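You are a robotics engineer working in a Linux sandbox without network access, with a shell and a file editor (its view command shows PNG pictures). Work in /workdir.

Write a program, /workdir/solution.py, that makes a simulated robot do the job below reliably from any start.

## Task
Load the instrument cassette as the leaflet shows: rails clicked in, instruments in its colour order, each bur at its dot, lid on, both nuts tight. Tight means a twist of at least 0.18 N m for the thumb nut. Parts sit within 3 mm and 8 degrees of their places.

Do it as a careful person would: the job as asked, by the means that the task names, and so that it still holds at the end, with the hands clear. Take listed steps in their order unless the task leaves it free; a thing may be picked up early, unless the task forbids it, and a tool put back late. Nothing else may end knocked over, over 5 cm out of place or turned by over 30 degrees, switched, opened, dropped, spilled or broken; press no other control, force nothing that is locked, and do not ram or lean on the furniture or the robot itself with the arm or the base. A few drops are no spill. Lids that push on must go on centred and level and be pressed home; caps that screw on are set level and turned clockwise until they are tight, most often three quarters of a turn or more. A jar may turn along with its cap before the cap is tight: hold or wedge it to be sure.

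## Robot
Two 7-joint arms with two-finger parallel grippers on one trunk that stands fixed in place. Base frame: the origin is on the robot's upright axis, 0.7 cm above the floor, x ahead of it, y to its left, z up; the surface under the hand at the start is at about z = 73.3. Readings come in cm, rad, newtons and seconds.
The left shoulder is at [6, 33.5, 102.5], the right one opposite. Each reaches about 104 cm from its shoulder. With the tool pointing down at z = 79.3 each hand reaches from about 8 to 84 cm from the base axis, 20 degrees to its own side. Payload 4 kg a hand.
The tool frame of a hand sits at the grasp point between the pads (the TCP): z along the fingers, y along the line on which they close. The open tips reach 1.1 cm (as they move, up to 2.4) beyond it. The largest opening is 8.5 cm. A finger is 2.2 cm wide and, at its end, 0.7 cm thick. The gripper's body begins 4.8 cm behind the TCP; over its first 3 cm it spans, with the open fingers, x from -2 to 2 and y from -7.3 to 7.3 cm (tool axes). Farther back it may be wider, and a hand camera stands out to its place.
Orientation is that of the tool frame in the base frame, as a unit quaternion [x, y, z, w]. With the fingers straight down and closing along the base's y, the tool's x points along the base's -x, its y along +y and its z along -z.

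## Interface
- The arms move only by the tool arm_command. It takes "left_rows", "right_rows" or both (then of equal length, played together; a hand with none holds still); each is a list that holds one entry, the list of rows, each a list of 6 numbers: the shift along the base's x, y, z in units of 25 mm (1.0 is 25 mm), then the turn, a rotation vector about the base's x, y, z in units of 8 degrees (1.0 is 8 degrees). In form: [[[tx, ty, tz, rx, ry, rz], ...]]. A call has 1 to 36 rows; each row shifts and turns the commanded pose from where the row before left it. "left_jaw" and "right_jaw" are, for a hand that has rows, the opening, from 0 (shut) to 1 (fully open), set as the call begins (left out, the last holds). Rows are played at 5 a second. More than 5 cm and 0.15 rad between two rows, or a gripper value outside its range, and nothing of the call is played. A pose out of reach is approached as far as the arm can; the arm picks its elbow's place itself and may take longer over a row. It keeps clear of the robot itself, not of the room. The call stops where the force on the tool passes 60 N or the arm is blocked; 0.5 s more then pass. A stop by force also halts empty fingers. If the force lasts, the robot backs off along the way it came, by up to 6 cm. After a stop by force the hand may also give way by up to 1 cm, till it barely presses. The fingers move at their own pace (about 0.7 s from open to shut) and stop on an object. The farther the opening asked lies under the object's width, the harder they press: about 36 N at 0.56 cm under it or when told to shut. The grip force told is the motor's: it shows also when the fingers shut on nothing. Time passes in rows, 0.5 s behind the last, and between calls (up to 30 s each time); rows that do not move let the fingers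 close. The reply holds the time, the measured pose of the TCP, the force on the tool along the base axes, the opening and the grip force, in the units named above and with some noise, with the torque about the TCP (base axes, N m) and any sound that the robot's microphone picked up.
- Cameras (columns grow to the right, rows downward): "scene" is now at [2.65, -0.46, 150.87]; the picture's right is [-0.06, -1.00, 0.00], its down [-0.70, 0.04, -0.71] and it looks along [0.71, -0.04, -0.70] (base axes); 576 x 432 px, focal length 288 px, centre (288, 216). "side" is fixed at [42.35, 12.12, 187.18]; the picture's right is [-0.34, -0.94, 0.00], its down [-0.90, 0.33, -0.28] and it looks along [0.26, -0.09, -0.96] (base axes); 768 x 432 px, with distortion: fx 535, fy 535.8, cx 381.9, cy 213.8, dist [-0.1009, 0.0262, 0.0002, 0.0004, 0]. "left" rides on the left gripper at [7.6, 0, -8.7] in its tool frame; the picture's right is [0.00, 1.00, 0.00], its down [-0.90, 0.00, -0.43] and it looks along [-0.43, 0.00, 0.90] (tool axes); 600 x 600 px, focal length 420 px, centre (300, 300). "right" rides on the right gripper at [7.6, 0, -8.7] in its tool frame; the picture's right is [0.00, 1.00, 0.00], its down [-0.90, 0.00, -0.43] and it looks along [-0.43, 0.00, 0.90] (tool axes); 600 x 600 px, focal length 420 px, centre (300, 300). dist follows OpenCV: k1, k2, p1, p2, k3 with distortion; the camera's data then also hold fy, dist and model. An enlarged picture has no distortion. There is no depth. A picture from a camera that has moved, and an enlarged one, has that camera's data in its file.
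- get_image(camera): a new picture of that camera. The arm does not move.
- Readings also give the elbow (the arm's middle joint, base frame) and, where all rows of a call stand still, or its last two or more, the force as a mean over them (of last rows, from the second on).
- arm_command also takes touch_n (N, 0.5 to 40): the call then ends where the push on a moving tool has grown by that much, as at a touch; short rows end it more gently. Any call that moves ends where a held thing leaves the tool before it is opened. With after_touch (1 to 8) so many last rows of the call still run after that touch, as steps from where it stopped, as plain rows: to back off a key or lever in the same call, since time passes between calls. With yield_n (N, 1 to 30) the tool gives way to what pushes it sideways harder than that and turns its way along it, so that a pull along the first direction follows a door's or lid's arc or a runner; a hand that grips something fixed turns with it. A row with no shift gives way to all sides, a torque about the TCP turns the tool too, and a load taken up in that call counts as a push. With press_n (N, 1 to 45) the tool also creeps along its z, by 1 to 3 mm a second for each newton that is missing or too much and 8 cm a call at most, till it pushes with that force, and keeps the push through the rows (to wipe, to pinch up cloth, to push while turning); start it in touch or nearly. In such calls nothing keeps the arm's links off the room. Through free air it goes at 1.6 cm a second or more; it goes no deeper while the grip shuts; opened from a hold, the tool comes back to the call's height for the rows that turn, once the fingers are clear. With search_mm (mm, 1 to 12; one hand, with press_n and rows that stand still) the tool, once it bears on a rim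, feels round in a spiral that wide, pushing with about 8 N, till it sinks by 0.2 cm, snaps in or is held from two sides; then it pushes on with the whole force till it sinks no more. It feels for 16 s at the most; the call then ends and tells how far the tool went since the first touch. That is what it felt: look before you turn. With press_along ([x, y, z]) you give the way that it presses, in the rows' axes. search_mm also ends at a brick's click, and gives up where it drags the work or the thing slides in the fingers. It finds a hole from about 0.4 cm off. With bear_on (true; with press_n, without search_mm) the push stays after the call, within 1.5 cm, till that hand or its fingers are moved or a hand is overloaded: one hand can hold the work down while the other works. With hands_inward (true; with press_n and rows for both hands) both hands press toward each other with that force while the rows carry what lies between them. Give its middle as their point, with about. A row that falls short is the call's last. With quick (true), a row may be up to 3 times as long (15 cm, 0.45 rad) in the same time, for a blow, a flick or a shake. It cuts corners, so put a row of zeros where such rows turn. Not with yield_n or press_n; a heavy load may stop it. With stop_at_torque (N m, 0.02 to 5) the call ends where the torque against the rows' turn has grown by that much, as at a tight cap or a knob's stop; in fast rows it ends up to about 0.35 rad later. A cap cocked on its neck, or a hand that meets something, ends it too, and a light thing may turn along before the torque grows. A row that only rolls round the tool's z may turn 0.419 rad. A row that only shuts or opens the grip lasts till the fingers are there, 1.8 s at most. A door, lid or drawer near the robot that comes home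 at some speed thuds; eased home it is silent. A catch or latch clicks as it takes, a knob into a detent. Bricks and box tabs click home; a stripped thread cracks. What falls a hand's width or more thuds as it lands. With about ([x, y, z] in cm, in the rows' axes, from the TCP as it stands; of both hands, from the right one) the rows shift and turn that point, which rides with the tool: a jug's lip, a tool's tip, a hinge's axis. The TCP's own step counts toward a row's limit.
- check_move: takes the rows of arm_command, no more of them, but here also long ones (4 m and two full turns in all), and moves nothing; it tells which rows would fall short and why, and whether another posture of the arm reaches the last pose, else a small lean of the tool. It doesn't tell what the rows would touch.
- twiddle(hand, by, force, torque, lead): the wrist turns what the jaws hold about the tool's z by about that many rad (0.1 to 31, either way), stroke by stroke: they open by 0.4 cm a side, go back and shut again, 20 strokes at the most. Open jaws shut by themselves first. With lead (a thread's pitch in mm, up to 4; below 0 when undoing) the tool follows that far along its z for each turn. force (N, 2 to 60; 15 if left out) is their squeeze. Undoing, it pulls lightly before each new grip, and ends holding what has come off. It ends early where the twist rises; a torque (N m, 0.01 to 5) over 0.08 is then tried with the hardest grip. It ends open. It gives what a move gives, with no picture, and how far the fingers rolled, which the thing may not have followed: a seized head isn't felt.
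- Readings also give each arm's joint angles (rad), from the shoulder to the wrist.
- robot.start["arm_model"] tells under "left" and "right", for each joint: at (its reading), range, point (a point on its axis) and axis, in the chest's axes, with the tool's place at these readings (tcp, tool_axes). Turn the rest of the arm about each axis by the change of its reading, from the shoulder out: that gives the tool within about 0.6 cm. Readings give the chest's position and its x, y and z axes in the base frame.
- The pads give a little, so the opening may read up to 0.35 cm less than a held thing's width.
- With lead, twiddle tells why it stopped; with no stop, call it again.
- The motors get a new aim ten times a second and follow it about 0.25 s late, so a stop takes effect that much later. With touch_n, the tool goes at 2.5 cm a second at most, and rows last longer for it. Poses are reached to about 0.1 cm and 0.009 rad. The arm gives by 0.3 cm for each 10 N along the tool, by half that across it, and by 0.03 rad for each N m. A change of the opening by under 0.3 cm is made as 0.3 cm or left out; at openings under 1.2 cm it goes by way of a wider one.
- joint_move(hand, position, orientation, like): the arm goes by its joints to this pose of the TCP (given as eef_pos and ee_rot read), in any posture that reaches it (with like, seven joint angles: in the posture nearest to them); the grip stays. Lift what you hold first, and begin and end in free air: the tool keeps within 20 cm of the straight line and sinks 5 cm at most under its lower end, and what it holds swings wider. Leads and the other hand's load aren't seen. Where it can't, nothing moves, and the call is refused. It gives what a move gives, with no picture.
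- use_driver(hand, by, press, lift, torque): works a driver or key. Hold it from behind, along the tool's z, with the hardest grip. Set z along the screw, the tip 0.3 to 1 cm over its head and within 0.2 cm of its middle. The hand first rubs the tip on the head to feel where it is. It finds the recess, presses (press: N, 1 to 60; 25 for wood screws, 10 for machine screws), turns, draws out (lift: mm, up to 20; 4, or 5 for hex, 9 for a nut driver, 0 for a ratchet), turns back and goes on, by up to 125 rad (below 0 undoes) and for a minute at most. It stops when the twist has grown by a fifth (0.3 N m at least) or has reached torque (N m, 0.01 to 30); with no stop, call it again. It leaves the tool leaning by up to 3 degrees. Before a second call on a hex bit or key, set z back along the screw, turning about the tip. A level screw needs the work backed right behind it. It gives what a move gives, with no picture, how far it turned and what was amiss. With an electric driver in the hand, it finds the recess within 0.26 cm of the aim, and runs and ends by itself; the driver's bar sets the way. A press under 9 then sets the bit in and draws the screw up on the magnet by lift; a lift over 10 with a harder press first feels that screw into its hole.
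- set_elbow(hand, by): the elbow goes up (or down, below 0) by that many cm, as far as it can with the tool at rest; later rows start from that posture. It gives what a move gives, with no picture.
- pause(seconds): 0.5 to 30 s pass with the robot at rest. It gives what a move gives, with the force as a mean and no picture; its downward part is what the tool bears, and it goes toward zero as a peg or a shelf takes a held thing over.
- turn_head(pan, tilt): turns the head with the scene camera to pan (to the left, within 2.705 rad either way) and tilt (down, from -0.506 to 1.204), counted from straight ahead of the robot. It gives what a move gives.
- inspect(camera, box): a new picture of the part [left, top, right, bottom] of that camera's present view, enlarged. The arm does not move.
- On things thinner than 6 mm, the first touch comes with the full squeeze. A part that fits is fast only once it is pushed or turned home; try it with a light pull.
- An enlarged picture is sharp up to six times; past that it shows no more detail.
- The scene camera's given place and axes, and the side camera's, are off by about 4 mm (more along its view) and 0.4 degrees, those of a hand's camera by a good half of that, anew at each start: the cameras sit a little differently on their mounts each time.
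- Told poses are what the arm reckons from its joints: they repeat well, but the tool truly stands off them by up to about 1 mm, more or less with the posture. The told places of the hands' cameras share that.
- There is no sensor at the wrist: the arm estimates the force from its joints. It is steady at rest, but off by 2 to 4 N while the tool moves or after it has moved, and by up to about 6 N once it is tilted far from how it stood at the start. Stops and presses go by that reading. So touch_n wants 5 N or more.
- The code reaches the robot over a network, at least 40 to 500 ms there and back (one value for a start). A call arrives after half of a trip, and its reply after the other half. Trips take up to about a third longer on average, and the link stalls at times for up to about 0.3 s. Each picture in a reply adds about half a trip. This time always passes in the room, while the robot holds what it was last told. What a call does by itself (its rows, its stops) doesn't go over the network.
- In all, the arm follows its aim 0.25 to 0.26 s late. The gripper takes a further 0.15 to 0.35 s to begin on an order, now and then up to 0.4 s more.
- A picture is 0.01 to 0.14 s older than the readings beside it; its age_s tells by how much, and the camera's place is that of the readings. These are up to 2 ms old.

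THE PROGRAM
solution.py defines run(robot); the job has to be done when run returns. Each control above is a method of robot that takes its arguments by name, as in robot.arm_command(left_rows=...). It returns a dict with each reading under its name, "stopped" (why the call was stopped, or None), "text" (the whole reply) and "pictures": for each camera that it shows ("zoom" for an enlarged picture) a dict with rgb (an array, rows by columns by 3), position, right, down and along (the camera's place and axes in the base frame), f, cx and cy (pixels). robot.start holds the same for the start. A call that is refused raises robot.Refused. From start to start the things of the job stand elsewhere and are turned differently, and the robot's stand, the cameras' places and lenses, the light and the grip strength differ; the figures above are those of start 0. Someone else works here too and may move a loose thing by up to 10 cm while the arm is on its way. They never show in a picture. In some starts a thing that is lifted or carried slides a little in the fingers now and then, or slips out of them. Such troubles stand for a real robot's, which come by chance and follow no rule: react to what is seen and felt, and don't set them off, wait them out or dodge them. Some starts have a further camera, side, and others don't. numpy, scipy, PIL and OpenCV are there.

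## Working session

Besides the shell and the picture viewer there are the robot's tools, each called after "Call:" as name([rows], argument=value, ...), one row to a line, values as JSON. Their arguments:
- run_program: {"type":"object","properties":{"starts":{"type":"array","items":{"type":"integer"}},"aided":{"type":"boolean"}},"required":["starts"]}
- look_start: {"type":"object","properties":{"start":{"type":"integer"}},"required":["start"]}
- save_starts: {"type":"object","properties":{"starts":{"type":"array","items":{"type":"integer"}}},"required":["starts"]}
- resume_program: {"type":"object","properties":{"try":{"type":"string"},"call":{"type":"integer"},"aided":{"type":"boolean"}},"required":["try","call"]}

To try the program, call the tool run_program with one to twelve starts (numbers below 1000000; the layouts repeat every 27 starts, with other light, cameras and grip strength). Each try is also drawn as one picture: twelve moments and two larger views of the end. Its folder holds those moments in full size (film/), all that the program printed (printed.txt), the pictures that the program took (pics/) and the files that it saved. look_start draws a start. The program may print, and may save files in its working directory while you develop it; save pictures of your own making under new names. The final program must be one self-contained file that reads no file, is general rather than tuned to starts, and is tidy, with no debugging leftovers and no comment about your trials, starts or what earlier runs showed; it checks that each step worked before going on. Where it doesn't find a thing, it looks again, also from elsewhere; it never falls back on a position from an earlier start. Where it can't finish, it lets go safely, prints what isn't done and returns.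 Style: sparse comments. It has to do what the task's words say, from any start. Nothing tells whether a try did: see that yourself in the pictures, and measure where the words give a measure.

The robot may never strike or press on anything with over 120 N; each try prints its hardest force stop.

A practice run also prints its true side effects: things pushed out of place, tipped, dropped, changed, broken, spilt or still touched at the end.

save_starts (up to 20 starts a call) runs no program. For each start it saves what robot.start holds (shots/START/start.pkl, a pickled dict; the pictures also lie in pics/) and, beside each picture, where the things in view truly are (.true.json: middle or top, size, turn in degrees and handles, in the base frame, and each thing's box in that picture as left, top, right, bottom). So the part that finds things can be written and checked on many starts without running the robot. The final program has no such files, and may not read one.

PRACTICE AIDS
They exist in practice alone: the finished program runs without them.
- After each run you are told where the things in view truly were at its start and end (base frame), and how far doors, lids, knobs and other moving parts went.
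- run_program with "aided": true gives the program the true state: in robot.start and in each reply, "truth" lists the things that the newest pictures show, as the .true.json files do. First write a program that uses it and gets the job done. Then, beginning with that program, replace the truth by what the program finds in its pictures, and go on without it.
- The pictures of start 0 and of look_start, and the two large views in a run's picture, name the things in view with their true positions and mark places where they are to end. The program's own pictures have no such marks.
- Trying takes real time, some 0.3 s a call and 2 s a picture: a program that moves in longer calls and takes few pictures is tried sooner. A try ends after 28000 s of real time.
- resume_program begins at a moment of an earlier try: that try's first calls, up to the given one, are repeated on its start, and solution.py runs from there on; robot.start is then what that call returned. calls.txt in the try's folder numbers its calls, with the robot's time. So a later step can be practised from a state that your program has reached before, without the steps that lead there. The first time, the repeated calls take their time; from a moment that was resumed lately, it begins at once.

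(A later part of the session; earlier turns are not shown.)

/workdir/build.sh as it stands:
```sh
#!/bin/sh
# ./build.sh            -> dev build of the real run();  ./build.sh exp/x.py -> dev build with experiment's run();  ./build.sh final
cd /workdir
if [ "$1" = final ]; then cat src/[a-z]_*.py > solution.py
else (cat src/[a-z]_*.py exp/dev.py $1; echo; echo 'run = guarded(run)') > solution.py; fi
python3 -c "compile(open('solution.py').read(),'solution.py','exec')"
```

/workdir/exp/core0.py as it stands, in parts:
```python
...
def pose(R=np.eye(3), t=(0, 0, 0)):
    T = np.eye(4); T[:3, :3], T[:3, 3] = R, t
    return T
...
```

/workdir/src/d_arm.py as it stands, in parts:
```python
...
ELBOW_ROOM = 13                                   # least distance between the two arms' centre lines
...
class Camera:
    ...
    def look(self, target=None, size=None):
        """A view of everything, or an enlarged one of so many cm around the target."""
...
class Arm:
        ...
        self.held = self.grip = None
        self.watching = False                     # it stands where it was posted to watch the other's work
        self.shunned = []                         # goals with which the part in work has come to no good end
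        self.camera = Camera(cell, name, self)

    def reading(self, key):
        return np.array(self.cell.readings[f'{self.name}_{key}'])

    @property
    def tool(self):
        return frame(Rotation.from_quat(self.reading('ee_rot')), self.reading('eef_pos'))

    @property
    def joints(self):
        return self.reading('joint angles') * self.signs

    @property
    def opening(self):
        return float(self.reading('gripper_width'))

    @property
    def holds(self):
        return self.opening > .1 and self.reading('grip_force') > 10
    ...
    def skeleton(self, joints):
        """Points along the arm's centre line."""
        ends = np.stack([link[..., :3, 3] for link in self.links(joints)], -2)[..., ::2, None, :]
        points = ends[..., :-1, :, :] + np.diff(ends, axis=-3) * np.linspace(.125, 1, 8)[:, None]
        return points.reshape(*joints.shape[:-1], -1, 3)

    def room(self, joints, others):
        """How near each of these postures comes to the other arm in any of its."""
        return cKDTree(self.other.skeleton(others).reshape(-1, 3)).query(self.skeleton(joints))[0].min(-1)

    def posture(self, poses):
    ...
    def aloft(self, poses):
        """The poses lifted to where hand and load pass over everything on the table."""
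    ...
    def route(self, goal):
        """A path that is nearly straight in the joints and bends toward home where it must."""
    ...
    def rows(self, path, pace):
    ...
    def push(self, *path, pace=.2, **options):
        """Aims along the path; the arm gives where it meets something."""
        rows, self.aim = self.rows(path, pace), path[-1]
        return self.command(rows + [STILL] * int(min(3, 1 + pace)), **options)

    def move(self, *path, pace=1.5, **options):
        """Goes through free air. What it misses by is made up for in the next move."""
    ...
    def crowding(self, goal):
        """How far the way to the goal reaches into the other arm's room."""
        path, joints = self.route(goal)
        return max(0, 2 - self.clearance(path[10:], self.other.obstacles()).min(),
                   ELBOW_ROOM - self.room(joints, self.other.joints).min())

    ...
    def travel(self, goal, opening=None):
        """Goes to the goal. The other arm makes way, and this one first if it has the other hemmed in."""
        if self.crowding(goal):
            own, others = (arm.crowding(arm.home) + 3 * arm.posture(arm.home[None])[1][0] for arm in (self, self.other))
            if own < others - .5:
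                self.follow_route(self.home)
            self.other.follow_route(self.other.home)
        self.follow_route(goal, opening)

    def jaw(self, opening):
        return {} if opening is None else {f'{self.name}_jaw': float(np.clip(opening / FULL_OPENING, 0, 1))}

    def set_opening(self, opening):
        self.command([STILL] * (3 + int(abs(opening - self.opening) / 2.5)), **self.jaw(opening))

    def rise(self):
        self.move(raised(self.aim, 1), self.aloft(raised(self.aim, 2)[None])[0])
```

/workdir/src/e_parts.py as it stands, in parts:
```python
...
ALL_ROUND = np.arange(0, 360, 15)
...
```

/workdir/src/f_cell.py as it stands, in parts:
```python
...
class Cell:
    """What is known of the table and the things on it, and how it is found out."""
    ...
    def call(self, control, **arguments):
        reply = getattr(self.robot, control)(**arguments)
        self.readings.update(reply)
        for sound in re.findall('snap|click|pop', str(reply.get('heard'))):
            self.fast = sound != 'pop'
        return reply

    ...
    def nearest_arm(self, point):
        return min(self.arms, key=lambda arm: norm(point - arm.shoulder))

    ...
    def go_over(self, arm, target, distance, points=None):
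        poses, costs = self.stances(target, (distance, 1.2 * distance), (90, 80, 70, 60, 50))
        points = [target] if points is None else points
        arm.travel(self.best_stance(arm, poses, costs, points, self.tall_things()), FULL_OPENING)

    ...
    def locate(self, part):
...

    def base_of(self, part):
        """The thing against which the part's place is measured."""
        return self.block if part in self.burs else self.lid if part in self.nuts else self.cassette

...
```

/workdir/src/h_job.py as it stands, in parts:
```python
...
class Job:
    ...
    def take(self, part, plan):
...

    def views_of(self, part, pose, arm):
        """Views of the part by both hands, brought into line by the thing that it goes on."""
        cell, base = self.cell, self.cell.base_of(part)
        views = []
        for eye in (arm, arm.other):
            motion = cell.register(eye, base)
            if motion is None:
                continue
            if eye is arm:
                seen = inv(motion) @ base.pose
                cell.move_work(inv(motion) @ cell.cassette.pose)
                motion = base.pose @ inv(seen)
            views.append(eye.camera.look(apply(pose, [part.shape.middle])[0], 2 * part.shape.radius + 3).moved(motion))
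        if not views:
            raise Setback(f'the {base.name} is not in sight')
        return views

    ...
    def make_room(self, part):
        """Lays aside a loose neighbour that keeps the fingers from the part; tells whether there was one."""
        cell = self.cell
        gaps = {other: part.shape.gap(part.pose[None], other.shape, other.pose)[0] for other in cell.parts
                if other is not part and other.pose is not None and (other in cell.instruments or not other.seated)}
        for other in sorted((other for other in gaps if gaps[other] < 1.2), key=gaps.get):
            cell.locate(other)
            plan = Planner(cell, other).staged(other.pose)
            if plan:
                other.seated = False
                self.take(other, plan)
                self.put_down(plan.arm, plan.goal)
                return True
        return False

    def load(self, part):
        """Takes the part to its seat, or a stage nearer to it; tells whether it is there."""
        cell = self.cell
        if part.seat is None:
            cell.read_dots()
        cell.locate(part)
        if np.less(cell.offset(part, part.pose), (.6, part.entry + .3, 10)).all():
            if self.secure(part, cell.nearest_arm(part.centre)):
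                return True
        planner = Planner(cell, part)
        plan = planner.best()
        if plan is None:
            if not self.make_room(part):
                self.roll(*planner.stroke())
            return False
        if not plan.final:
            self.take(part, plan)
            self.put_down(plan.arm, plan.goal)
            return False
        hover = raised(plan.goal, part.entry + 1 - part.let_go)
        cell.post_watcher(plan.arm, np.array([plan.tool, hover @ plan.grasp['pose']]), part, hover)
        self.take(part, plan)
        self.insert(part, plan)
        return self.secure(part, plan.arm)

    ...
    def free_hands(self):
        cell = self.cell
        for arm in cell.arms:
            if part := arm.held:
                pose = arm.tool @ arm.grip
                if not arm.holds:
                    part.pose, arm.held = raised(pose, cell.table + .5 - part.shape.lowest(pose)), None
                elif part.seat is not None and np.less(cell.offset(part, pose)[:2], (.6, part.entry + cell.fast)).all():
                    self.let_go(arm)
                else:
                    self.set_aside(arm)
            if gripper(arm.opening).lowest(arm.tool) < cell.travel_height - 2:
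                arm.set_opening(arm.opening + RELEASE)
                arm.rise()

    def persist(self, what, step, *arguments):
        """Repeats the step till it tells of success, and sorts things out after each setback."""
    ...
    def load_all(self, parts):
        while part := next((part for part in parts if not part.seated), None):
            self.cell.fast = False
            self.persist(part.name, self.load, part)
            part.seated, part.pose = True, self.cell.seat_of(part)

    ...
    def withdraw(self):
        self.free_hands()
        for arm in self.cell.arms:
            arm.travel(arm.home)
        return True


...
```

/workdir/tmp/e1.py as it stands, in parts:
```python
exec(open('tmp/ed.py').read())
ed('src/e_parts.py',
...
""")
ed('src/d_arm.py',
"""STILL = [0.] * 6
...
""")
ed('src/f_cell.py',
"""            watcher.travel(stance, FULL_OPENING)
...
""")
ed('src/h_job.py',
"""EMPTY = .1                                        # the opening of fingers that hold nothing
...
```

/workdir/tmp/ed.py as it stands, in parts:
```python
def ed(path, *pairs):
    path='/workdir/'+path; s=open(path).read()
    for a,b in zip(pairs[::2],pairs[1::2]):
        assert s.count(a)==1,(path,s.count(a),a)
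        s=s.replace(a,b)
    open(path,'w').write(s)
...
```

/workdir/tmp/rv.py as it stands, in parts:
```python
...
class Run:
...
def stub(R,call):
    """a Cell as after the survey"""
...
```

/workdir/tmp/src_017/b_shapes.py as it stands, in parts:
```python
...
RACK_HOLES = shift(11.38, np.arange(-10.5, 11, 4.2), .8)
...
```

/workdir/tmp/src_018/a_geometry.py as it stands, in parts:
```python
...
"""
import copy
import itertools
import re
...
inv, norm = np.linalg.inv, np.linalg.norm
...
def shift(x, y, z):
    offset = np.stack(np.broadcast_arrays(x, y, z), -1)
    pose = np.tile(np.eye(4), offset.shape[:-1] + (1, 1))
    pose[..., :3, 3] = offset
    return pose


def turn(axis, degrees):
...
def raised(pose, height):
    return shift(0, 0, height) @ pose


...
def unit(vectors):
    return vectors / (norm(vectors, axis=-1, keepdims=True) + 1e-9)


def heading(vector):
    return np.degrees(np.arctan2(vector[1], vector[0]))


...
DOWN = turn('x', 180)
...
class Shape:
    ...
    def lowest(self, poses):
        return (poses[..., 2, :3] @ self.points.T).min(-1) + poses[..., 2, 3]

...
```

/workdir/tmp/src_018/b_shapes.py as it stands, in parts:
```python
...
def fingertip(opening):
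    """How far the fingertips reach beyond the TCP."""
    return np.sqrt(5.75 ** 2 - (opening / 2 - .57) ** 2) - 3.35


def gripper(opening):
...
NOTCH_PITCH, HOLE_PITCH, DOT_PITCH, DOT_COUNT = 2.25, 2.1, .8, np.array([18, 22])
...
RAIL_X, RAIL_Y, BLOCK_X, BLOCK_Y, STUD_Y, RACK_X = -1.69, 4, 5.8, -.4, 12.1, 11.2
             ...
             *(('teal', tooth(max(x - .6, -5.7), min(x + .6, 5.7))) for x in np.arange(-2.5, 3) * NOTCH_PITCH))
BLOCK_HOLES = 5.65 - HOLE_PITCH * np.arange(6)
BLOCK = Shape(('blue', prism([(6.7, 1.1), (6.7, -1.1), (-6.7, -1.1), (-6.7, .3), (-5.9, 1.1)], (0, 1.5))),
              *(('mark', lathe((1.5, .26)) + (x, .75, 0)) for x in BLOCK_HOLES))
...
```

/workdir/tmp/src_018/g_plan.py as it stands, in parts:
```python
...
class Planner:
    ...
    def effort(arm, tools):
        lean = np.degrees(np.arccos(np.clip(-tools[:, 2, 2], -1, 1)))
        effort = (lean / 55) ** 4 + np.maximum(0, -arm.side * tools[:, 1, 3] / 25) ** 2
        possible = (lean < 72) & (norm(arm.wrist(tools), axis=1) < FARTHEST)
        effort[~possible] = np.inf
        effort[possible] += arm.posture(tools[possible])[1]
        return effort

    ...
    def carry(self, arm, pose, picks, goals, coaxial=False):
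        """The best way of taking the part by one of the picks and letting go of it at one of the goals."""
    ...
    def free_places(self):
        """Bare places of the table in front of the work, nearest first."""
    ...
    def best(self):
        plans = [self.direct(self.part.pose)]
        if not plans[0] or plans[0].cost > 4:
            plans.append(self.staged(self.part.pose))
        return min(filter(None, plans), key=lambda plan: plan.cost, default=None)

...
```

```bash
cd /workdir; cat > exp/x.py <<'EOF'
def tell(c, tag):
    r = c.call('get_image', camera='right')
    T = {x['name']: x for x in r['truth']}
    l, a = c.arms
    print(tag, [(T[n]['centre'], T[n]['yaw'], T[n]['tilt']) for n in T if 'coarse' in n or 'right board' in n], a.reading('contact_force'))
def run(robot):
    c = Cell(robot); l, a = c.arms
    a.move(raised(a.aim, 3))
    def at(d, z): return shift(73.4, -33.55, z + fingertip(3)) @ turn('z', 182) @ shift(0, d, 0) @ DOWN
    a.move(at(0, 79), **a.jaw(3)); a.move(at(0, 76.8), pace=.5); tell(c, 'down')
    try:
        for d in (1.7, -1.7, 2.5, -2.5, 3.3, -3.3, 3.3, -3.3, 0):
            a.push(at(d, 76.8), pace=.08); tell(c, f'{d}')
        a.move(raised(a.aim, 3)); tell(c, 'up')
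    finally:
        a.camera.look(); l.camera.look(np.array([74, -34, 76]), 12)
EOF
./build.sh exp/x.py
```

```text
(no output)
```

Call:
resume_program(try="018_start39", call=493, aided=true)

```text
start 39: the program ran to its end; ended at 872 s after 39 calls; force stops 0; side effects: none; picture: runs/033_start39/film.png
truly, at the start (base frame, cm): instrument cassette middle [57.1, -4.3, 75.1], turned -79.0 degrees; tapered bur middle [71.1, -28.1, 74.7], turned -5.0 degrees; diamond bur middle [79.1, -49.4, 73.8], turned 55.0 degrees; ceramic bur middle [71.8, -41.8, 74.5], turned -174.0 degrees; coarse sanding bur middle [73.4, -33.5, 76.0], turned 6.0 degrees; fine sanding bur middle [76.7, -26.6, 73.9], turned -4.0 degrees; polishing bur middle [69.5, -38.7, 74.6], turned 0.0 degrees; bur block middle [60.8, -49.6, 74.7], turned 32.0 degrees; blunt probe middle [59.1, -31.5, 75.3], turned -88.0 degrees; small curette middle [67.1, -31.3, 75.3], turned -88.0 degrees; groove file middle [51.1, -31.8, 75.3], turned -88.0 degrees; edge lifter middle [63.1, -31.4, 75.3], turned -88.0 degrees; packing spatula middle [55.1, -31.7, 75.3], turned -88.0 degrees; cassette lid middle [65.7, 26.9, 76.7], turned -92.0 degrees; silicone rail middle [49.0, 33.7, 74.7], turned -154.0 degrees; silicone rail middle [54.6, 30.8, 75.0], turned -2.0 degrees
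truly, at the end (base frame, cm): instrument cassette middle [57.2, -4.2, 75.1], turned -79.0 degrees; tapered bur middle [61.9, 2.1, 75.9], turned -108.0 degrees; diamond bur middle [62.3, 0.0, 75.9], turned 106.0 degrees; ceramic bur middle [62.8, -2.2, 75.9], turned 71.0 degrees; coarse sanding bur middle [86.3, -43.1, 74.0], turned -152.0 degrees; fine sanding bur middle [76.7, -26.6, 73.9], turned -4.0 degrees; polishing bur middle [42.5, -14.2, 73.8], turned 90.0 degrees; bur block middle [63.0, -3.5, 74.6], turned -79.0 degrees; blunt probe middle [51.1, -5.3, 75.0], turned -79.0 degrees; small curette middle [53.4, -5.0, 75.1], turned -79.0 degrees; groove file middle [55.5, -4.4, 75.0], turned -79.0 degrees; edge lifter middle [57.7, -4.0, 75.0], turned -79.0 degrees; packing spatula middle [60.0, -3.7, 75.0], turned -79.0 degrees; cassette lid middle [65.7, 26.9, 76.7], turned -92.0 degrees; silicone rail middle [56.3, -8.4, 74.7], turned 101.0 degrees; silicone rail middle [54.8, -0.6, 74.7], turned -79.0 degrees
down [([73.4, -33.5, 76.0], 5.0, 0)] [-1.   0.4  2.3]
1.7 [([73.5, -34.2, 76.1], 4.0, 14)] [0.1 0.8 0.7]
-1.7 [([73.5, -32.8, 76.8], 5.0, 22)] [ 0.7 -1.8  0.3]
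2.5 [([86.3, -43.1, 74.0], -152.0, 90)] [-0.5  1.5  0.7]
-2.5 [([86.3, -43.1, 74.0], -152.0, 90)] [-0.3 -0.5  0.9]
3.3 [([86.3, -43.1, 74.0], -152.0, 90)] [-2.   0.6 -1.4]
-3.3 [([86.3, -43.1, 74.0], -152.0, 90)] [-0.3 -1.  -0.1]
3.3 [([86.3, -43.1, 74.0], -152.0, 90)] [-2.3  1.8  1.3]
-3.3 [([86.3, -43.1, 74.0], -152.0, 90)] [-0.3 -0.3 -0.2]
0 [([86.3, -43.1, 74.0], -152.0, 90)] [ 0.2 -0.1  1. ]
up [([86.3, -43.1, 74.0], -152.0, 90)] [-0.6  1.1  0.2]
```

```bash
cd /workdir; cat > exp/x.py <<'EOF'
def tell(c, tag):
    r = c.call('get_image', camera='right')
    T = {x['name']: x for x in r['truth']}
    l, a = c.arms
    print(tag, [(T[n]['centre'], T[n]['yaw'], T[n]['tilt']) for n in T if 'coarse' in n or 'right board' in n], a.reading('contact_force'), a.opening)
def run(robot):
    c = Cell(robot); l, a = c.arms
    a.move(raised(a.aim, 3))
    T = shift(73.38, -33.55, 78.3) @ turn('z', 182) @ DOWN
    a.move(raised(T, 3)); a.move(T, pace=.5); a.set_opening(0); tell(c, 'grip')
    def at(d, h): return T @ shift(0, 0, 3.15) @ turn('x', d) @ shift(0, 0, -3.15 - h)
    try:
        for i in range(14):
            d, h = 22 * (-1) ** (i + 1), .13 * i
            a.push(at(0, max(0, h - .06)), at(d, h), pace=.3); tell(c, f'{d} {h:.2f}')
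        a.push(at(0, 2)); tell(c, 'end'); a.push(at(0, 4)); tell(c, 'up')
    finally:
        a.camera.look(); l.camera.look(T[:3, 3] - (2, 0, 3), 12)
EOF
./build.sh exp/x.py
```

```text
(no output)
```

Call:
resume_program(try="018_start39", call=493, aided=true)

```text
start 39: the program ran to its end; ended at 775 s after 23 calls; force stops 0; side effects: none; picture: runs/034_start39/film.png
truly, at the start (base frame, cm): instrument cassette middle [57.1, -4.3, 75.1], turned -79.0 degrees; tapered bur middle [71.1, -28.1, 74.7], turned -5.0 degrees; diamond bur middle [79.1, -49.4, 73.8], turned 55.0 degrees; ceramic bur middle [71.8, -41.8, 74.5], turned -174.0 degrees; coarse sanding bur middle [73.4, -33.5, 76.0], turned 6.0 degrees; fine sanding bur middle [76.7, -26.6, 73.9], turned -4.0 degrees; polishing bur middle [69.5, -38.7, 74.6], turned 0.0 degrees; bur block middle [60.8, -49.6, 74.7], turned 32.0 degrees; blunt probe middle [59.1, -31.5, 75.3], turned -88.0 degrees; small curette middle [67.1, -31.3, 75.3], turned -88.0 degrees; groove file middle [51.1, -31.8, 75.3], turned -88.0 degrees; edge lifter middle [63.1, -31.4, 75.3], turned -88.0 degrees; packing spatula middle [55.1, -31.7, 75.3], turned -88.0 degrees; cassette lid middle [65.7, 26.9, 76.7], turned -92.0 degrees; silicone rail middle [49.0, 33.7, 74.7], turned -154.0 degrees; silicone rail middle [54.6, 30.8, 75.0], turned -2.0 degrees
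truly, at the end (base frame, cm): instrument cassette middle [57.2, -4.2, 75.1], turned -79.0 degrees; tapered bur middle [61.9, 2.1, 75.9], turned -108.0 degrees; diamond bur middle [62.3, 0.0, 75.9], turned 106.0 degrees; ceramic bur middle [62.8, -2.2, 75.9], turned 71.0 degrees; coarse sanding bur middle [75.5, -33.8, 76.1], turned 12.0 degrees; fine sanding bur middle [82.8, -25.0, 73.9], turned -163.0 degrees; polishing bur middle [42.5, -14.2, 73.8], turned 90.0 degrees; bur block middle [63.0, -3.5, 74.6], turned -79.0 degrees; blunt probe middle [51.1, -5.3, 75.0], turned -79.0 degrees; small curette middle [53.4, -5.0, 75.1], turned -79.0 degrees; groove file middle [55.5, -4.4, 75.0], turned -79.0 degrees; edge lifter middle [57.7, -4.0, 75.0], turned -79.0 degrees; packing spatula middle [60.0, -3.7, 75.0], turned -79.0 degrees; cassette lid middle [65.7, 26.9, 76.7], turned -92.0 degrees; silicone rail middle [56.3, -8.4, 74.7], turned 101.0 degrees; silicone rail middle [54.8, -0.6, 74.7], turned -79.0 degrees
grip [([73.5, -33.5, 75.9], 6.0, 0)] [-1.   1.5  0. ] 1.29
-22 0.00 [([73.3, -33.7, 75.8], 8.0, 22)] [-1.9  1.7  1.8] 1.29
22 0.13 [([73.5, -33.1, 75.8], 12.0, 23)] [-1.   1.2  1.4] 1.29
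-22 0.26 [([73.9, -33.8, 75.8], 11.0, 23)] [-0.4 -0.5 -0.4] 1.29
22 0.39 [([73.8, -33.1, 75.8], 11.0, 23)] [-0.2  2.5 -0.4] 1.29
-22 0.52 [([74.1, -33.9, 75.8], 11.0, 23)] [-2.1  1.5 -1.8] 1.29
22 0.65 [([74.2, -33.2, 75.8], 11.0, 23)] [-1.8  0.7 -0.8] 1.29
-22 0.78 [([74.2, -33.7, 75.8], 12.0, 23)] [ 0.7  1.9 -1.7] 1.29
    return self.command(rows + [STILL] * int(min(3, 1 + pace)), **options)
           ~~~~~~~~~~~~^^^^^^^^^^^^^^^^^^^^^^^^^^^^^^^^^^^^^^^^^^^^^^^^^^^
  File "solution.py", line 716, in command
    raise Setback(reply['stopped'] or f'the {self.name} arm does not reach there')
<run_path>.Setback: stopped in row 5 (right hand): the held thing left the tool; the commanded pose is now the measured one
```

```bash
cd /workdir; python3 - <<'EOF'
exec(open('tmp/ed.py').read())
ed('src/b_shapes.py', """BLOCK_HOLES = 5.65 - HOLE_PITCH * np.arange(6)
""", """BLOCK_HOLES, RACK_HOLES = 5.65 - HOLE_PITCH * np.arange(6), 4.2 * np.arange(-2.5, 3)
""")
ed('src/f_cell.py', """    def base_of(self, part):
""", """    def is_stuck(self, part):
        \"\"\"Whether the part is a bur that stands in the wood of the rack, beside its holes.\"\"\"
        x, y, _ = (inv(self.boards[1].pose) @ part.pose)[:3, 3]
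        return part in self.burs and part.pose[2, 2] > .5 and abs(x - RACK_X) < .7 and .6 < abs(y - RACK_HOLES).min() < 2.2

    def base_of(self, part):
""")
ed('src/h_job.py', """    def views_of(self, part, pose, arm):
""", """    def work_loose(self, part):
        \"\"\"Rocks a stuck bur between open fingers till it tips out onto its board, which a pull would lift along.\"\"\"
        cell, arm = self.cell, self.cell.nearest_arm(part.centre)
        place = shift(*part.pose[:2, 3], cell.table + 3.5 + fingertip(3)) @ turn('z', heading(cell.boards[1].pose[:3, 0]))
        sways = np.array([0, 2, -2, 2.2, -2.2, 2.5, -2.5, 0])
        paths = place @ shift(0, sways, 0) @ turn('z', 8 * sways) @ turn('z', [[0], [180]]) @ DOWN
        path = paths[np.argmin(Planner.effort(arm, paths[:, 0]))]
        arm.travel(raised(path[0], 2), 3)
        arm.push(*path, pace=.08)
        arm.rise()

    def views_of(self, part, pose, arm):
""", """        planner = Planner(cell, part)
        plan = planner.best()
""", """        if cell.is_stuck(part):
            self.work_loose(part)
            return False
        planner = Planner(cell, part)
        plan = planner.best()
""")
EOF
cat > exp/x.py <<'EOF'
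def tell(c, tag):
    r = c.call('get_image', camera='right')
    T = {x['name']: x for x in r['truth']}
    l, a = c.arms
    print(tag, [(T[n]['centre'], T[n]['yaw'], T[n]['tilt']) for n in T if 'coarse' in n or 'right board' in n])
def run(robot):
    j = Job(robot); c = j.cell; l, a = c.arms
    a.move(raised(a.aim, 3))
    c.boards[1].pose = shift(62.2, -34.9, 73.3) @ turn('z', 2)
    b = c.burs[3]; b.pose = shift(73.35, -33.59, 74.15)
    print(c.is_stuck(b))
    _c = a.command
    def command(rows, **k):
        for i in range(0, len(rows), 36): _c(rows[i:i + 36], **k); tell(c, '%.1f' % a.tool[1, 3])
    a.command = command
    j.work_loose(b)
EOF
./build.sh exp/x.py
```

```text
(no output)
```

Call:
resume_program(try="018_start39", call=493, aided=true)

```text
start 39: the program ran to its end; ended at 828 s after 27 calls; force stops 0; side effects: none; picture: runs/035_start39/film.png
truly, at the start (base frame, cm): instrument cassette middle [57.1, -4.3, 75.1], turned -79.0 degrees; tapered bur middle [71.1, -28.1, 74.7], turned -5.0 degrees; diamond bur middle [79.1, -49.4, 73.8], turned 55.0 degrees; ceramic bur middle [71.8, -41.8, 74.5], turned -174.0 degrees; coarse sanding bur middle [73.4, -33.5, 76.0], turned 6.0 degrees; fine sanding bur middle [76.7, -26.6, 73.9], turned -4.0 degrees; polishing bur middle [69.5, -38.7, 74.6], turned 0.0 degrees; bur block middle [60.8, -49.6, 74.7], turned 32.0 degrees; blunt probe middle [59.1, -31.5, 75.3], turned -88.0 degrees; small curette middle [67.1, -31.3, 75.3], turned -88.0 degrees; groove file middle [51.1, -31.8, 75.3], turned -88.0 degrees; edge lifter middle [63.1, -31.4, 75.3], turned -88.0 degrees; packing spatula middle [55.1, -31.7, 75.3], turned -88.0 degrees; cassette lid middle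 [65.7, 26.9, 76.7], turned -92.0 degrees; silicone rail middle [49.0, 33.7, 74.7], turned -154.0 degrees; silicone rail middle [54.6, 30.8, 75.0], turned -2.0 degrees
truly, at the end (base frame, cm): instrument cassette middle [57.2, -4.2, 75.1], turned -79.0 degrees; tapered bur middle [61.9, 2.1, 75.9], turned -108.0 degrees; diamond bur middle [62.3, 0.0, 75.9], turned 106.0 degrees; ceramic bur middle [62.8, -2.2, 75.9], turned 71.0 degrees; coarse sanding bur middle [68.3, -27.9, 74.8], turned -43.0 degrees; fine sanding bur middle [76.7, -26.6, 73.9], turned -4.0 degrees; polishing bur middle [42.5, -14.2, 73.8], turned 90.0 degrees; bur block middle [63.0, -3.5, 74.6], turned -79.0 degrees; blunt probe middle [51.1, -5.3, 75.0], turned -79.0 degrees; small curette middle [53.4, -5.0, 75.1], turned -79.0 degrees; groove file middle [55.5, -4.4, 75.0], turned -79.0 degrees; edge lifter middle [57.7, -4.0, 75.0], turned -79.0 degrees; packing spatula middle [60.0, -3.7, 75.0], turned -79.0 degrees; cassette lid middle [65.7, 26.9, 76.7], turned -92.0 degrees; silicone rail middle [56.3, -8.4, 74.7], turned 101.0 degrees; silicone rail middle [54.8, -0.6, 74.7], turned -79.0 degrees
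True
-33.6 [([73.4, -33.5, 76.0], 5.0, 0)]
-32.6 [([73.4, -33.5, 76.0], 5.0, 0)]
-33.3 [([73.4, -32.7, 76.9], 6.0, 13)]
-34.8 [([68.3, -27.9, 74.8], -43.0, 90)]
-32.0 [([68.3, -27.9, 74.8], -43.0, 90)]
-33.6 [([68.3, -27.9, 74.8], -43.0, 90)]
-35.0 [([68.3, -27.9, 74.8], -43.0, 90)]
-32.1 [([68.3, -27.9, 74.8], -43.0, 90)]
-32.9 [([68.3, -27.9, 74.8], -43.0, 90)]
-35.6 [([68.3, -27.9, 74.8], -43.0, 90)]
-33.5 [([68.3, -27.9, 74.8], -43.0, 90)]
-33.5 [([68.3, -27.9, 74.8], -43.0, 90)]
-33.6 [([68.3, -27.9, 74.8], -43.0, 90)]
```

```bash
cd /workdir; grep -c "meet the other" runs/01[78]_*/out.txt | grep -v ":0"; grep -n "meet the other" runs/018_start39/out.txt | head -4 | cut -c1-260; grep -h "out of reach" runs/01[78]_*/out.txt | sed 's/.*row [0-9]*: //; s/; short.*//' | sort | uniq -c; grep -n "push_home" -A8 runs/018_start52/out.txt | grep "#" | head -12 | cut -c1-110
```

```text
runs/017_start45/out.txt:30
runs/017_start50/out.txt:27
runs/018_start39/out.txt:30
4239:     #1402 2433s r rows=30 [ 53.6  -26.98  94.7 ] F [0.3 2.  0.2] w 8.51 0.0  right hand out of reach, approached as far as the arm can: row 10 (row 10: the arm would meet the other arm; short by 1.1 cm and 0.052 rad)
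4243:   #1403 2434s l rows=17 [40.07 -3.39 83.97] F [ 1.   0.2 -0.4] w 1.37 0.0  left hand out of reach, approached as far as the arm can: row 1 (row 1: the arm would meet the other arm; short by 4.4 cm and 0.122 rad)
4245:   #1404 2435s l rows=17 [40.07 -3.38 83.96] F [ 1.2  0.4 -0.5] w 1.37 0.0  left hand out of reach, approached as far as the arm can: row 1 (row 1: the arm would meet the other arm; short by 4.3 cm and 0.122 rad)
4247:   #1405 2435s r rows=17 [ 53.61 -26.96  94.71] F [-0.5  3.  -0.7] w 8.51 0.1  right hand out of reach, approached as far as the arm can: row 1 (row 1: the arm would meet the other arm; short by 2.4 cm and 0.14 rad)
     87 the arm would meet the other arm
      2 the arm would meet the robot's body
333-      #50 119s r rows=17 jaw=0.00 [67.77 -2.84 78.93] F [0.6 0.7 0. ] w 0.0 30.5 
334-      #51 121s r rows=6 [67.77 -2.8  78.38] F [-5.3 -0.9 10.6] w 0.0 31.9 
335-      #52 126s r rows=19 touch_n=40 [68.02 -1.58 76.58] F [-2.6  0.3  3.7] w 0.0 31.0  stopped in row 18 (
336-      #53 128s r rows=7 [68.02 -1.51 83.58] F [ 0.2  0.9 -0.2] w 0.0 31.5 
337-      #54 130s r rows=7 jaw=0.00 [61.11 -4.05 79.  ] F [-0.4  1.4 -1.4] w 0.0 31.1 
338-      #55 132s r rows=6 [61.14 -4.02 78.38] F [-5.7 -2.5 12.1] w 0.0 31.0 
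339-      #56 136s r rows=19 touch_n=40 [61.14 -4.03 78.4 ] F [-2.3  0.2  4.7] w 0.0 31.0  stopped in row 12 (
340-      #57 138s r rows=6 [61.09 -4.02 83.55] F [ 0.   1.2 -0.9] w 0.0 31.1 
```

```bash
cd /workdir; sed -n 4225,4240p runs/018_start39/out.txt | grep -v "~fit" | cut -c1-200; cat > tmp/a.py <<'EOF'
exec(open('tmp/rv.py').read())
for name in ('018_start39','017_start45','017_start50'):
    R=Run(name)
    n=[l[0] for l in R.L if 'meet the other' in l[4]['text']][0]
    for k in (n-1,n,n+3):
        c=stub(R,k); l,r=c.arms
        A,B=l.skeleton(l.joints),r.skeleton(r.joints); D=norm(A[:,None]-B,axis=2); i,j=np.unravel_index(D.argmin(),D.shape)
        print(name,k,l.joints,r.joints,'near',i,j,A[i],B[j],D.min().round(1),'tools',l.tool[:3,3],r.tool[:3,3], 'wr',A[15],B[15],'crowd',l.crowding(l.home),r.crowding(r.home))
EOF
python3 tmp/a.py
```

```text
  !! Setback the bur block is not in sight
 > free_hands
  > offset black bur
  < offset [0.01,1.89,0.29] 0.0s
  > set_aside left
   > put_down left
      #1396 2419s l rows=21 [40.01 -3.37 77.56] F [-0.4 -0.4 -0.2] w 1.0 38.8 
      #1397 2421s l rows=7 touch_n=8 [40.12 -3.38 75.97] F [-1.1 -0.3  2.2] w 1.0 38.8 
      #1398 2422s l rows=3 jaw=0.16 [40.13 -3.42 75.94] F [-0.6  0.3  3.9] w 1.37 0.3 
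      #1399 2424s l rows=6 [40.09 -3.38 77.82] F [ 0.3  0.6 -0.1] w 1.37 0.1 
      #1400 2426s l rows=7 [40.08 -3.37 83.98] F [ 0.9  0.4 -0.7] w 1.37 0.1 
 > review
    #1401 2430s r rows=16 jaw=1.00 [57.7  -4.48 92.96] F [-0.3 -0.5  0.4] w 8.51 0.0 
  > post_watcher right bur block
     #1402 2433s r rows=30 [ 53.6  -26.98  94.7 ] F [0.3 2.  0.2] w 8.51 0.0  right hand out of reach, approached as far as the arm can: row 10 (row 10: the arm would meet the other arm; short by 1.1 
   !! Setback the right arm does not reach there
018_start39 1401 [-0.84  1.11 -0.18  0.85  0.28  1.78  0.13] [ 0.16  0.97  0.7   0.88 -0.34  1.54 -1.96] near 14 10 [ 45.13 -16.53 110.74] [ 49.36 -20.12 124.83] 15.1 tools [40.07 -3.39 83.97] [57.7  -4.48 92.96] wr [ 47.14 -19.57 109.27] [ 64.51  -7.85 122.42] crowd 5.725147866935984 2.5808983879704517
018_start39 1402 [-0.84  1.11 -0.18  0.85  0.28  1.78  0.13] [ 0.03  0.65  0.32  1.32 -0.3   1.41 -0.99] near 15 19 [ 47.14 -19.57 109.27] [ 56.35 -24.46 109.53] 10.4 tools [40.07 -3.39 83.96] [ 53.6  -26.98  94.7 ] wr [ 47.14 -19.57 109.27] [ 58.83 -21.92 124.59] crowd 2.5665293270021934 3.299248695373535
018_start39 1405 [-0.84  1.11 -0.18  0.85  0.28  1.78  0.13] [ 0.03  0.65  0.32  1.32 -0.3   1.41 -0.99] near 15 19 [ 47.14 -19.57 109.27] [ 56.4  -24.44 109.49] 10.5 tools [40.07 -3.38 83.97] [ 53.61 -26.96  94.71] wr [ 47.14 -19.57 109.27] [ 58.89 -21.87 124.55] crowd 2.538296396209887 3.272303581237793
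017_start45 733 [-1.78  0.52  0.54  2.33 -0.51 -0.59 -0.08] [ 1.23  1.04 -0.67  1.47  0.12  1.2   2.22] near 13 7 [  9.28   6.28 117.59] [ 18.1    1.34 123.6 ] 11.8 tools [ 30.44 -15.17  94.02] [41.83 -8.69 78.27] wr [ 11.83   4.19 110.46] [ 41.48   9.13 104.09] crowd 11.663845495288408 1.2457692629346528
017_start45 734 [-1.94  0.62  0.9   2.33 -0.01 -0.45 -0.63] [ 1.23  1.05 -0.67  1.47  0.12  1.2   2.22] near 13 7 [ 10.05   6.12 117.45] [ 18.11   1.38 123.53] 11.2 tools [ 32.49 -13.4   92.17] [41.85 -8.68 78.25] wr [ 14.3    4.72 110.99] [ 41.48   9.13 103.99] crowd 9.512366267861001 1.8458044342224156
017_start45 737 [-1.94  0.61  0.9   2.33 -0.01 -0.45 -0.63] [ 1.23  1.05 -0.67  1.46  0.12  1.2   2.22] near 13 7 [ 10.04   6.14 117.54] [ 18.11   1.38 123.53] 11.1 tools [ 32.46 -13.43  92.24] [41.87 -8.69 78.24] wr [ 14.3    4.72 111.09] [ 41.49   9.18 104.03] crowd 9.419763806118484 1.8829660212154895
017_start50 62 [-1.06  0.88 -0.48  2.1  -1.41 -1.41 -0.62] [ 0.42  1.4   0.97  0.89 -0.2   1.02 -1.46] near 23 11 [40.1  -4.8  86.47] [ 49.64  -2.28 104.82] 20.8 tools [39.96 -4.54 86.95] [41.52 27.52 78.89] wr [ 12.62  -4.09 100.7 ] [55.54 11.39 99.79] crowd 11.349864791531333 0
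017_start50 63 [-0.49  0.7  -0.58  2.04 -0.97 -0.73 -0.56] [ 0.42  1.4   0.97  0.88 -0.2   1.02 -1.46] near 19 11 [40.9  -2.98 98.54] [ 49.67  -2.29 104.78] 10.8 tools [50.95 -8.14 88.92] [41.51 27.54 78.86] wr [ 30.49   2.55 108.56] [55.59 11.37 99.76] crowd 11.557986486435244 9.17103053030845
017_start50 66 [-0.48  0.71 -0.58  2.04 -0.97 -0.73 -0.56] [ 0.42  1.4   0.97  0.88 -0.2   1.02 -1.46] near 19 11 [40.95 -2.9  98.44] [ 49.67  -2.29 104.78] 10.8 tools [50.93 -8.16 88.89] [41.51 27.52 78.85] wr [ 30.54   2.61 108.48] [55.59 11.37 99.76] crowd 11.495231139294004 9.297845183196324
```

```bash
cd /workdir; python3 - <<'EOF'
exec(open('tmp/ed.py').read())
ed('src/a_geometry.py', "import copy\n", "import contextlib\nimport copy\n")
ed('src/d_arm.py', '''    def room(self, joints, others):
        """How near each of these postures comes to the other arm in any of its."""
        return cKDTree(self.other.skeleton(others).reshape(-1, 3)).query(self.skeleton(joints))[0].min(-1)
''', '''    def room(self, joints, others, weights=1):
        """How near each of these postures comes to the other arm in any of its."""
        tree = cKDTree(self.other.skeleton(others).reshape(-1, 3) * weights)
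        return tree.query(self.skeleton(joints) * weights)[0].min(-1)
''', '''        if self.crowding(goal):
''', '''        crossing = self.room(self.route(goal)[1], self.other.joints, (1, 1, 0)).min() < ELBOW_ROOM / 2
        if self.crowding(goal) or crossing and not self.other.watching:
''', '''    def jaw(self, opening):
''', '''    def give_way(self, room):
        """Backs off from the other arm if that is so near and the hand is in free air; tells whether it is so near."""
        rays = (self.skeleton(self.joints)[:, None] - self.other.skeleton(self.other.joints)).reshape(-1, 3)
        away = min(rays, key=norm)
        if norm(away) < room and not self.is_low:
            with contextlib.suppress(Setback):
                self.move(*self.aloft(shift(*8 * unit(away)) @ self.aim[None]))
        return norm(away) < room

    def jaw(self, opening):
''', '''    @property
    def other(self):
''', '''    @property
    def is_low(self):
        return gripper(self.opening).lowest(self.tool) < self.cell.travel_height - 2

    @property
    def other(self):
''')
ed('src/h_job.py', '''        cell = self.cell
        for arm in cell.arms:
            if part := arm.held:
''', '''        cell = self.cell
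        if cell.arms[0].give_way(ELBOW_ROOM):
            cell.arms[1].give_way(2 * ELBOW_ROOM)
        for arm in cell.arms:
            if part := arm.held:
''', '''            if gripper(arm.opening).lowest(arm.tool) < cell.travel_height - 2:
''', '''            if arm.is_low:
''')
EOF
cat > exp/x.py <<'EOF'
def run(robot):
    j = Job(robot); c = j.cell; c.table = 74.7; c.last_goal = c.arms[0], c.arms[0].aim
    def step():
        for a in c.arms: a.travel(a.home)
        return True
    j.persist('home', step)
    print([a.tool[:3, 3] for a in c.arms])
EOF
./build.sh exp/x.py
```

```text
(no output)
```

Call:
resume_program(try="017_start50", call=63, aided=true)

```text
start 50: the program ran to its end; ended at 164 s after 5 calls; force stops 0; side effects: cs rail1 is still touched; picture: runs/036_start50/film.png
truly, at the start (base frame, cm): instrument cassette middle [60.1, -0.7, 76.5], turned -90.0 degrees; tapered bur middle [79.3, -22.7, 77.2], turned -88.0 degrees; diamond bur middle [78.8, -41.3, 77.2], turned -128.0 degrees; ceramic bur middle [79.8, -35.3, 77.2], turned -88.0 degrees; coarse sanding bur middle [77.1, -27.8, 76.1], turned -155.0 degrees; fine sanding bur middle [80.2, -13.3, 75.2], turned 104.0 degrees; polishing bur middle [76.4, -32.3, 76.0], turned 159.0 degrees; bur block middle [65.6, -39.8, 76.2], turned 2.0 degrees; blunt probe middle [65.2, -26.0, 76.7], turned -88.0 degrees; small curette middle [73.2, -25.7, 76.7], turned -88.0 degrees; groove file middle [57.2, -26.3, 76.7], turned -88.0 degrees; edge lifter middle [69.2, -25.8, 76.7], turned -88.0 degrees; packing spatula middle [61.2, -26.1, 76.7], turned -88.0 degrees; cassette lid middle [68.9, 38.9, 78.0], turned -89.0 degrees; silicone rail middle [45.2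, 46.4, 75.3], turned 42.0 degrees; silicone rail middle [54.7, 43.8, 76.1], turned 11.0 degrees
truly, at the end (base frame, cm): instrument cassette middle [60.1, -0.7, 76.5], turned -90.0 degrees; tapered bur middle [79.3, -22.7, 77.2], turned -88.0 degrees; diamond bur middle [78.8, -41.3, 77.2], turned -128.0 degrees; ceramic bur middle [79.8, -35.3, 77.2], turned -88.0 degrees; coarse sanding bur middle [77.1, -27.8, 76.1], turned -155.0 degrees; fine sanding bur middle [80.2, -13.3, 75.2], turned 104.0 degrees; polishing bur middle [76.4, -32.3, 76.0], turned 159.0 degrees; bur block middle [65.6, -39.8, 76.2], turned 2.0 degrees; blunt probe middle [65.2, -26.0, 76.7], turned -88.0 degrees; small curette middle [73.2, -25.7, 76.7], turned -88.0 degrees; groove file middle [57.2, -26.3, 76.7], turned -88.0 degrees; edge lifter middle [69.2, -25.8, 76.7], turned -88.0 degrees; packing spatula middle [61.2, -26.1, 76.7], turned -88.0 degrees; cassette lid middle [68.9, 38.9, 78.0], turned -89.0 degrees; silicone rail middle [45.2, 46.4, 75.3], turned 42.0 degrees; silicone rail middle [37.8, -47.9, 97.8], turned -23.0 degrees
home: stopped in row 15 (right hand): the arm was blocked (hand on the other arm); the com
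[array([ 37.98,  47.91, 100.62]), array([ 37.98, -47.91, 100.45])]
```

```bash
cd /workdir; cut -c1-220 runs/036_start50/out.txt | head
```

```text
   #1 151s r rows=31 [ 51.9  -14.47  86.93] F [ 5.3  0.2 -0.2] w 3.33 34.5  stops so far: 1 stopped in row 15 (right hand): the arm was blocked (hand on the other arm); the commanded pose is now the measured one
 > free_hands
    #2 153s l rows=8 [ 40.33 -11.71  92.81] F [ 2.3 -1.8  1.9] w 8.53 0.0  stops so far: 1
    #3 156s r rows=8 [ 59.4  -15.27  85.36] F [-0.3  1.  -0.3] w 3.33 35.1  stops so far: 1
   #4 160s l rows=19 [ 37.99  47.91 100.62] F [-1.  -1.1  0.5] w 8.53 0.1  stops so far: 1
   #5 164s r rows=14 [ 37.98 -47.91 100.45] F [-1.6 -1.6  1.1] w 3.33 35.2  stops so far: 1
```

```bash
cd /workdir; cat > exp/tumble.py <<'EOF'
def drop(j, part, tilt):
    c = j.cell
    c.locate(part); P = Planner(c, part)
    for place in P.free_places():
        plans = []
        for arm in c.arms:
            picks = P.picks(arm, part.pose); picks = picks[picks['pose'][:, 2, 2] < -.999][:6]
            goals = raised(place, 5) @ turn('z', ALL_ROUND) @ turn('x', tilt)
            plans.append(P.carry(arm, part.pose, picks, goals))
        plan = min(filter(None, plans), key=lambda p: p.cost, default=None)
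        if plan: break
    j.take(part, plan); arm = plan.arm
    arm.travel(plan.goal @ inv(arm.grip))
    if part not in c.nuts:
        T = plan.goal @ turn('x', 25) @ inv(arm.grip)
        arm.move(raised(T, c.table + .6 - gripper(4).lowest(T)))
    pose = arm.tool @ arm.grip
    arm.set_opening(4); arm.held = None
    arm.move(arm.aim @ shift(0, 0, -4), pace=4); arm.rise()
    part.pose = raised(pose, c.table + .5 - part.shape.lowest(pose))
    arm.travel(arm.home); c.go_over(arm, part.centre, 30); arm.camera.look()
    name = {'bur block': 'bur block', 'right rail': 'silicone rail'}.get(part.name, 'thumb nut')
    print('dropped', part.name, [(t['centre'], t['tilt']) for t in TRUTH.get(name, [])])
    return True
def run(robot):
    j = Job(robot); c = j.cell
    j.persist('survey', c.survey)
    for part in (c.block, c.rails[0], c.lid, c.nuts[0]):
        try:
            if part is not c.lid: j.persist('drop', drop, j, part, 68)
            j.load_all([part])
        except Setback as e: print('FAILED', e); j.free_hands()
    j.withdraw()
ATTEMPTS = 8
EOF
./build.sh exp/tumble.py
```

```text
(no output)
```

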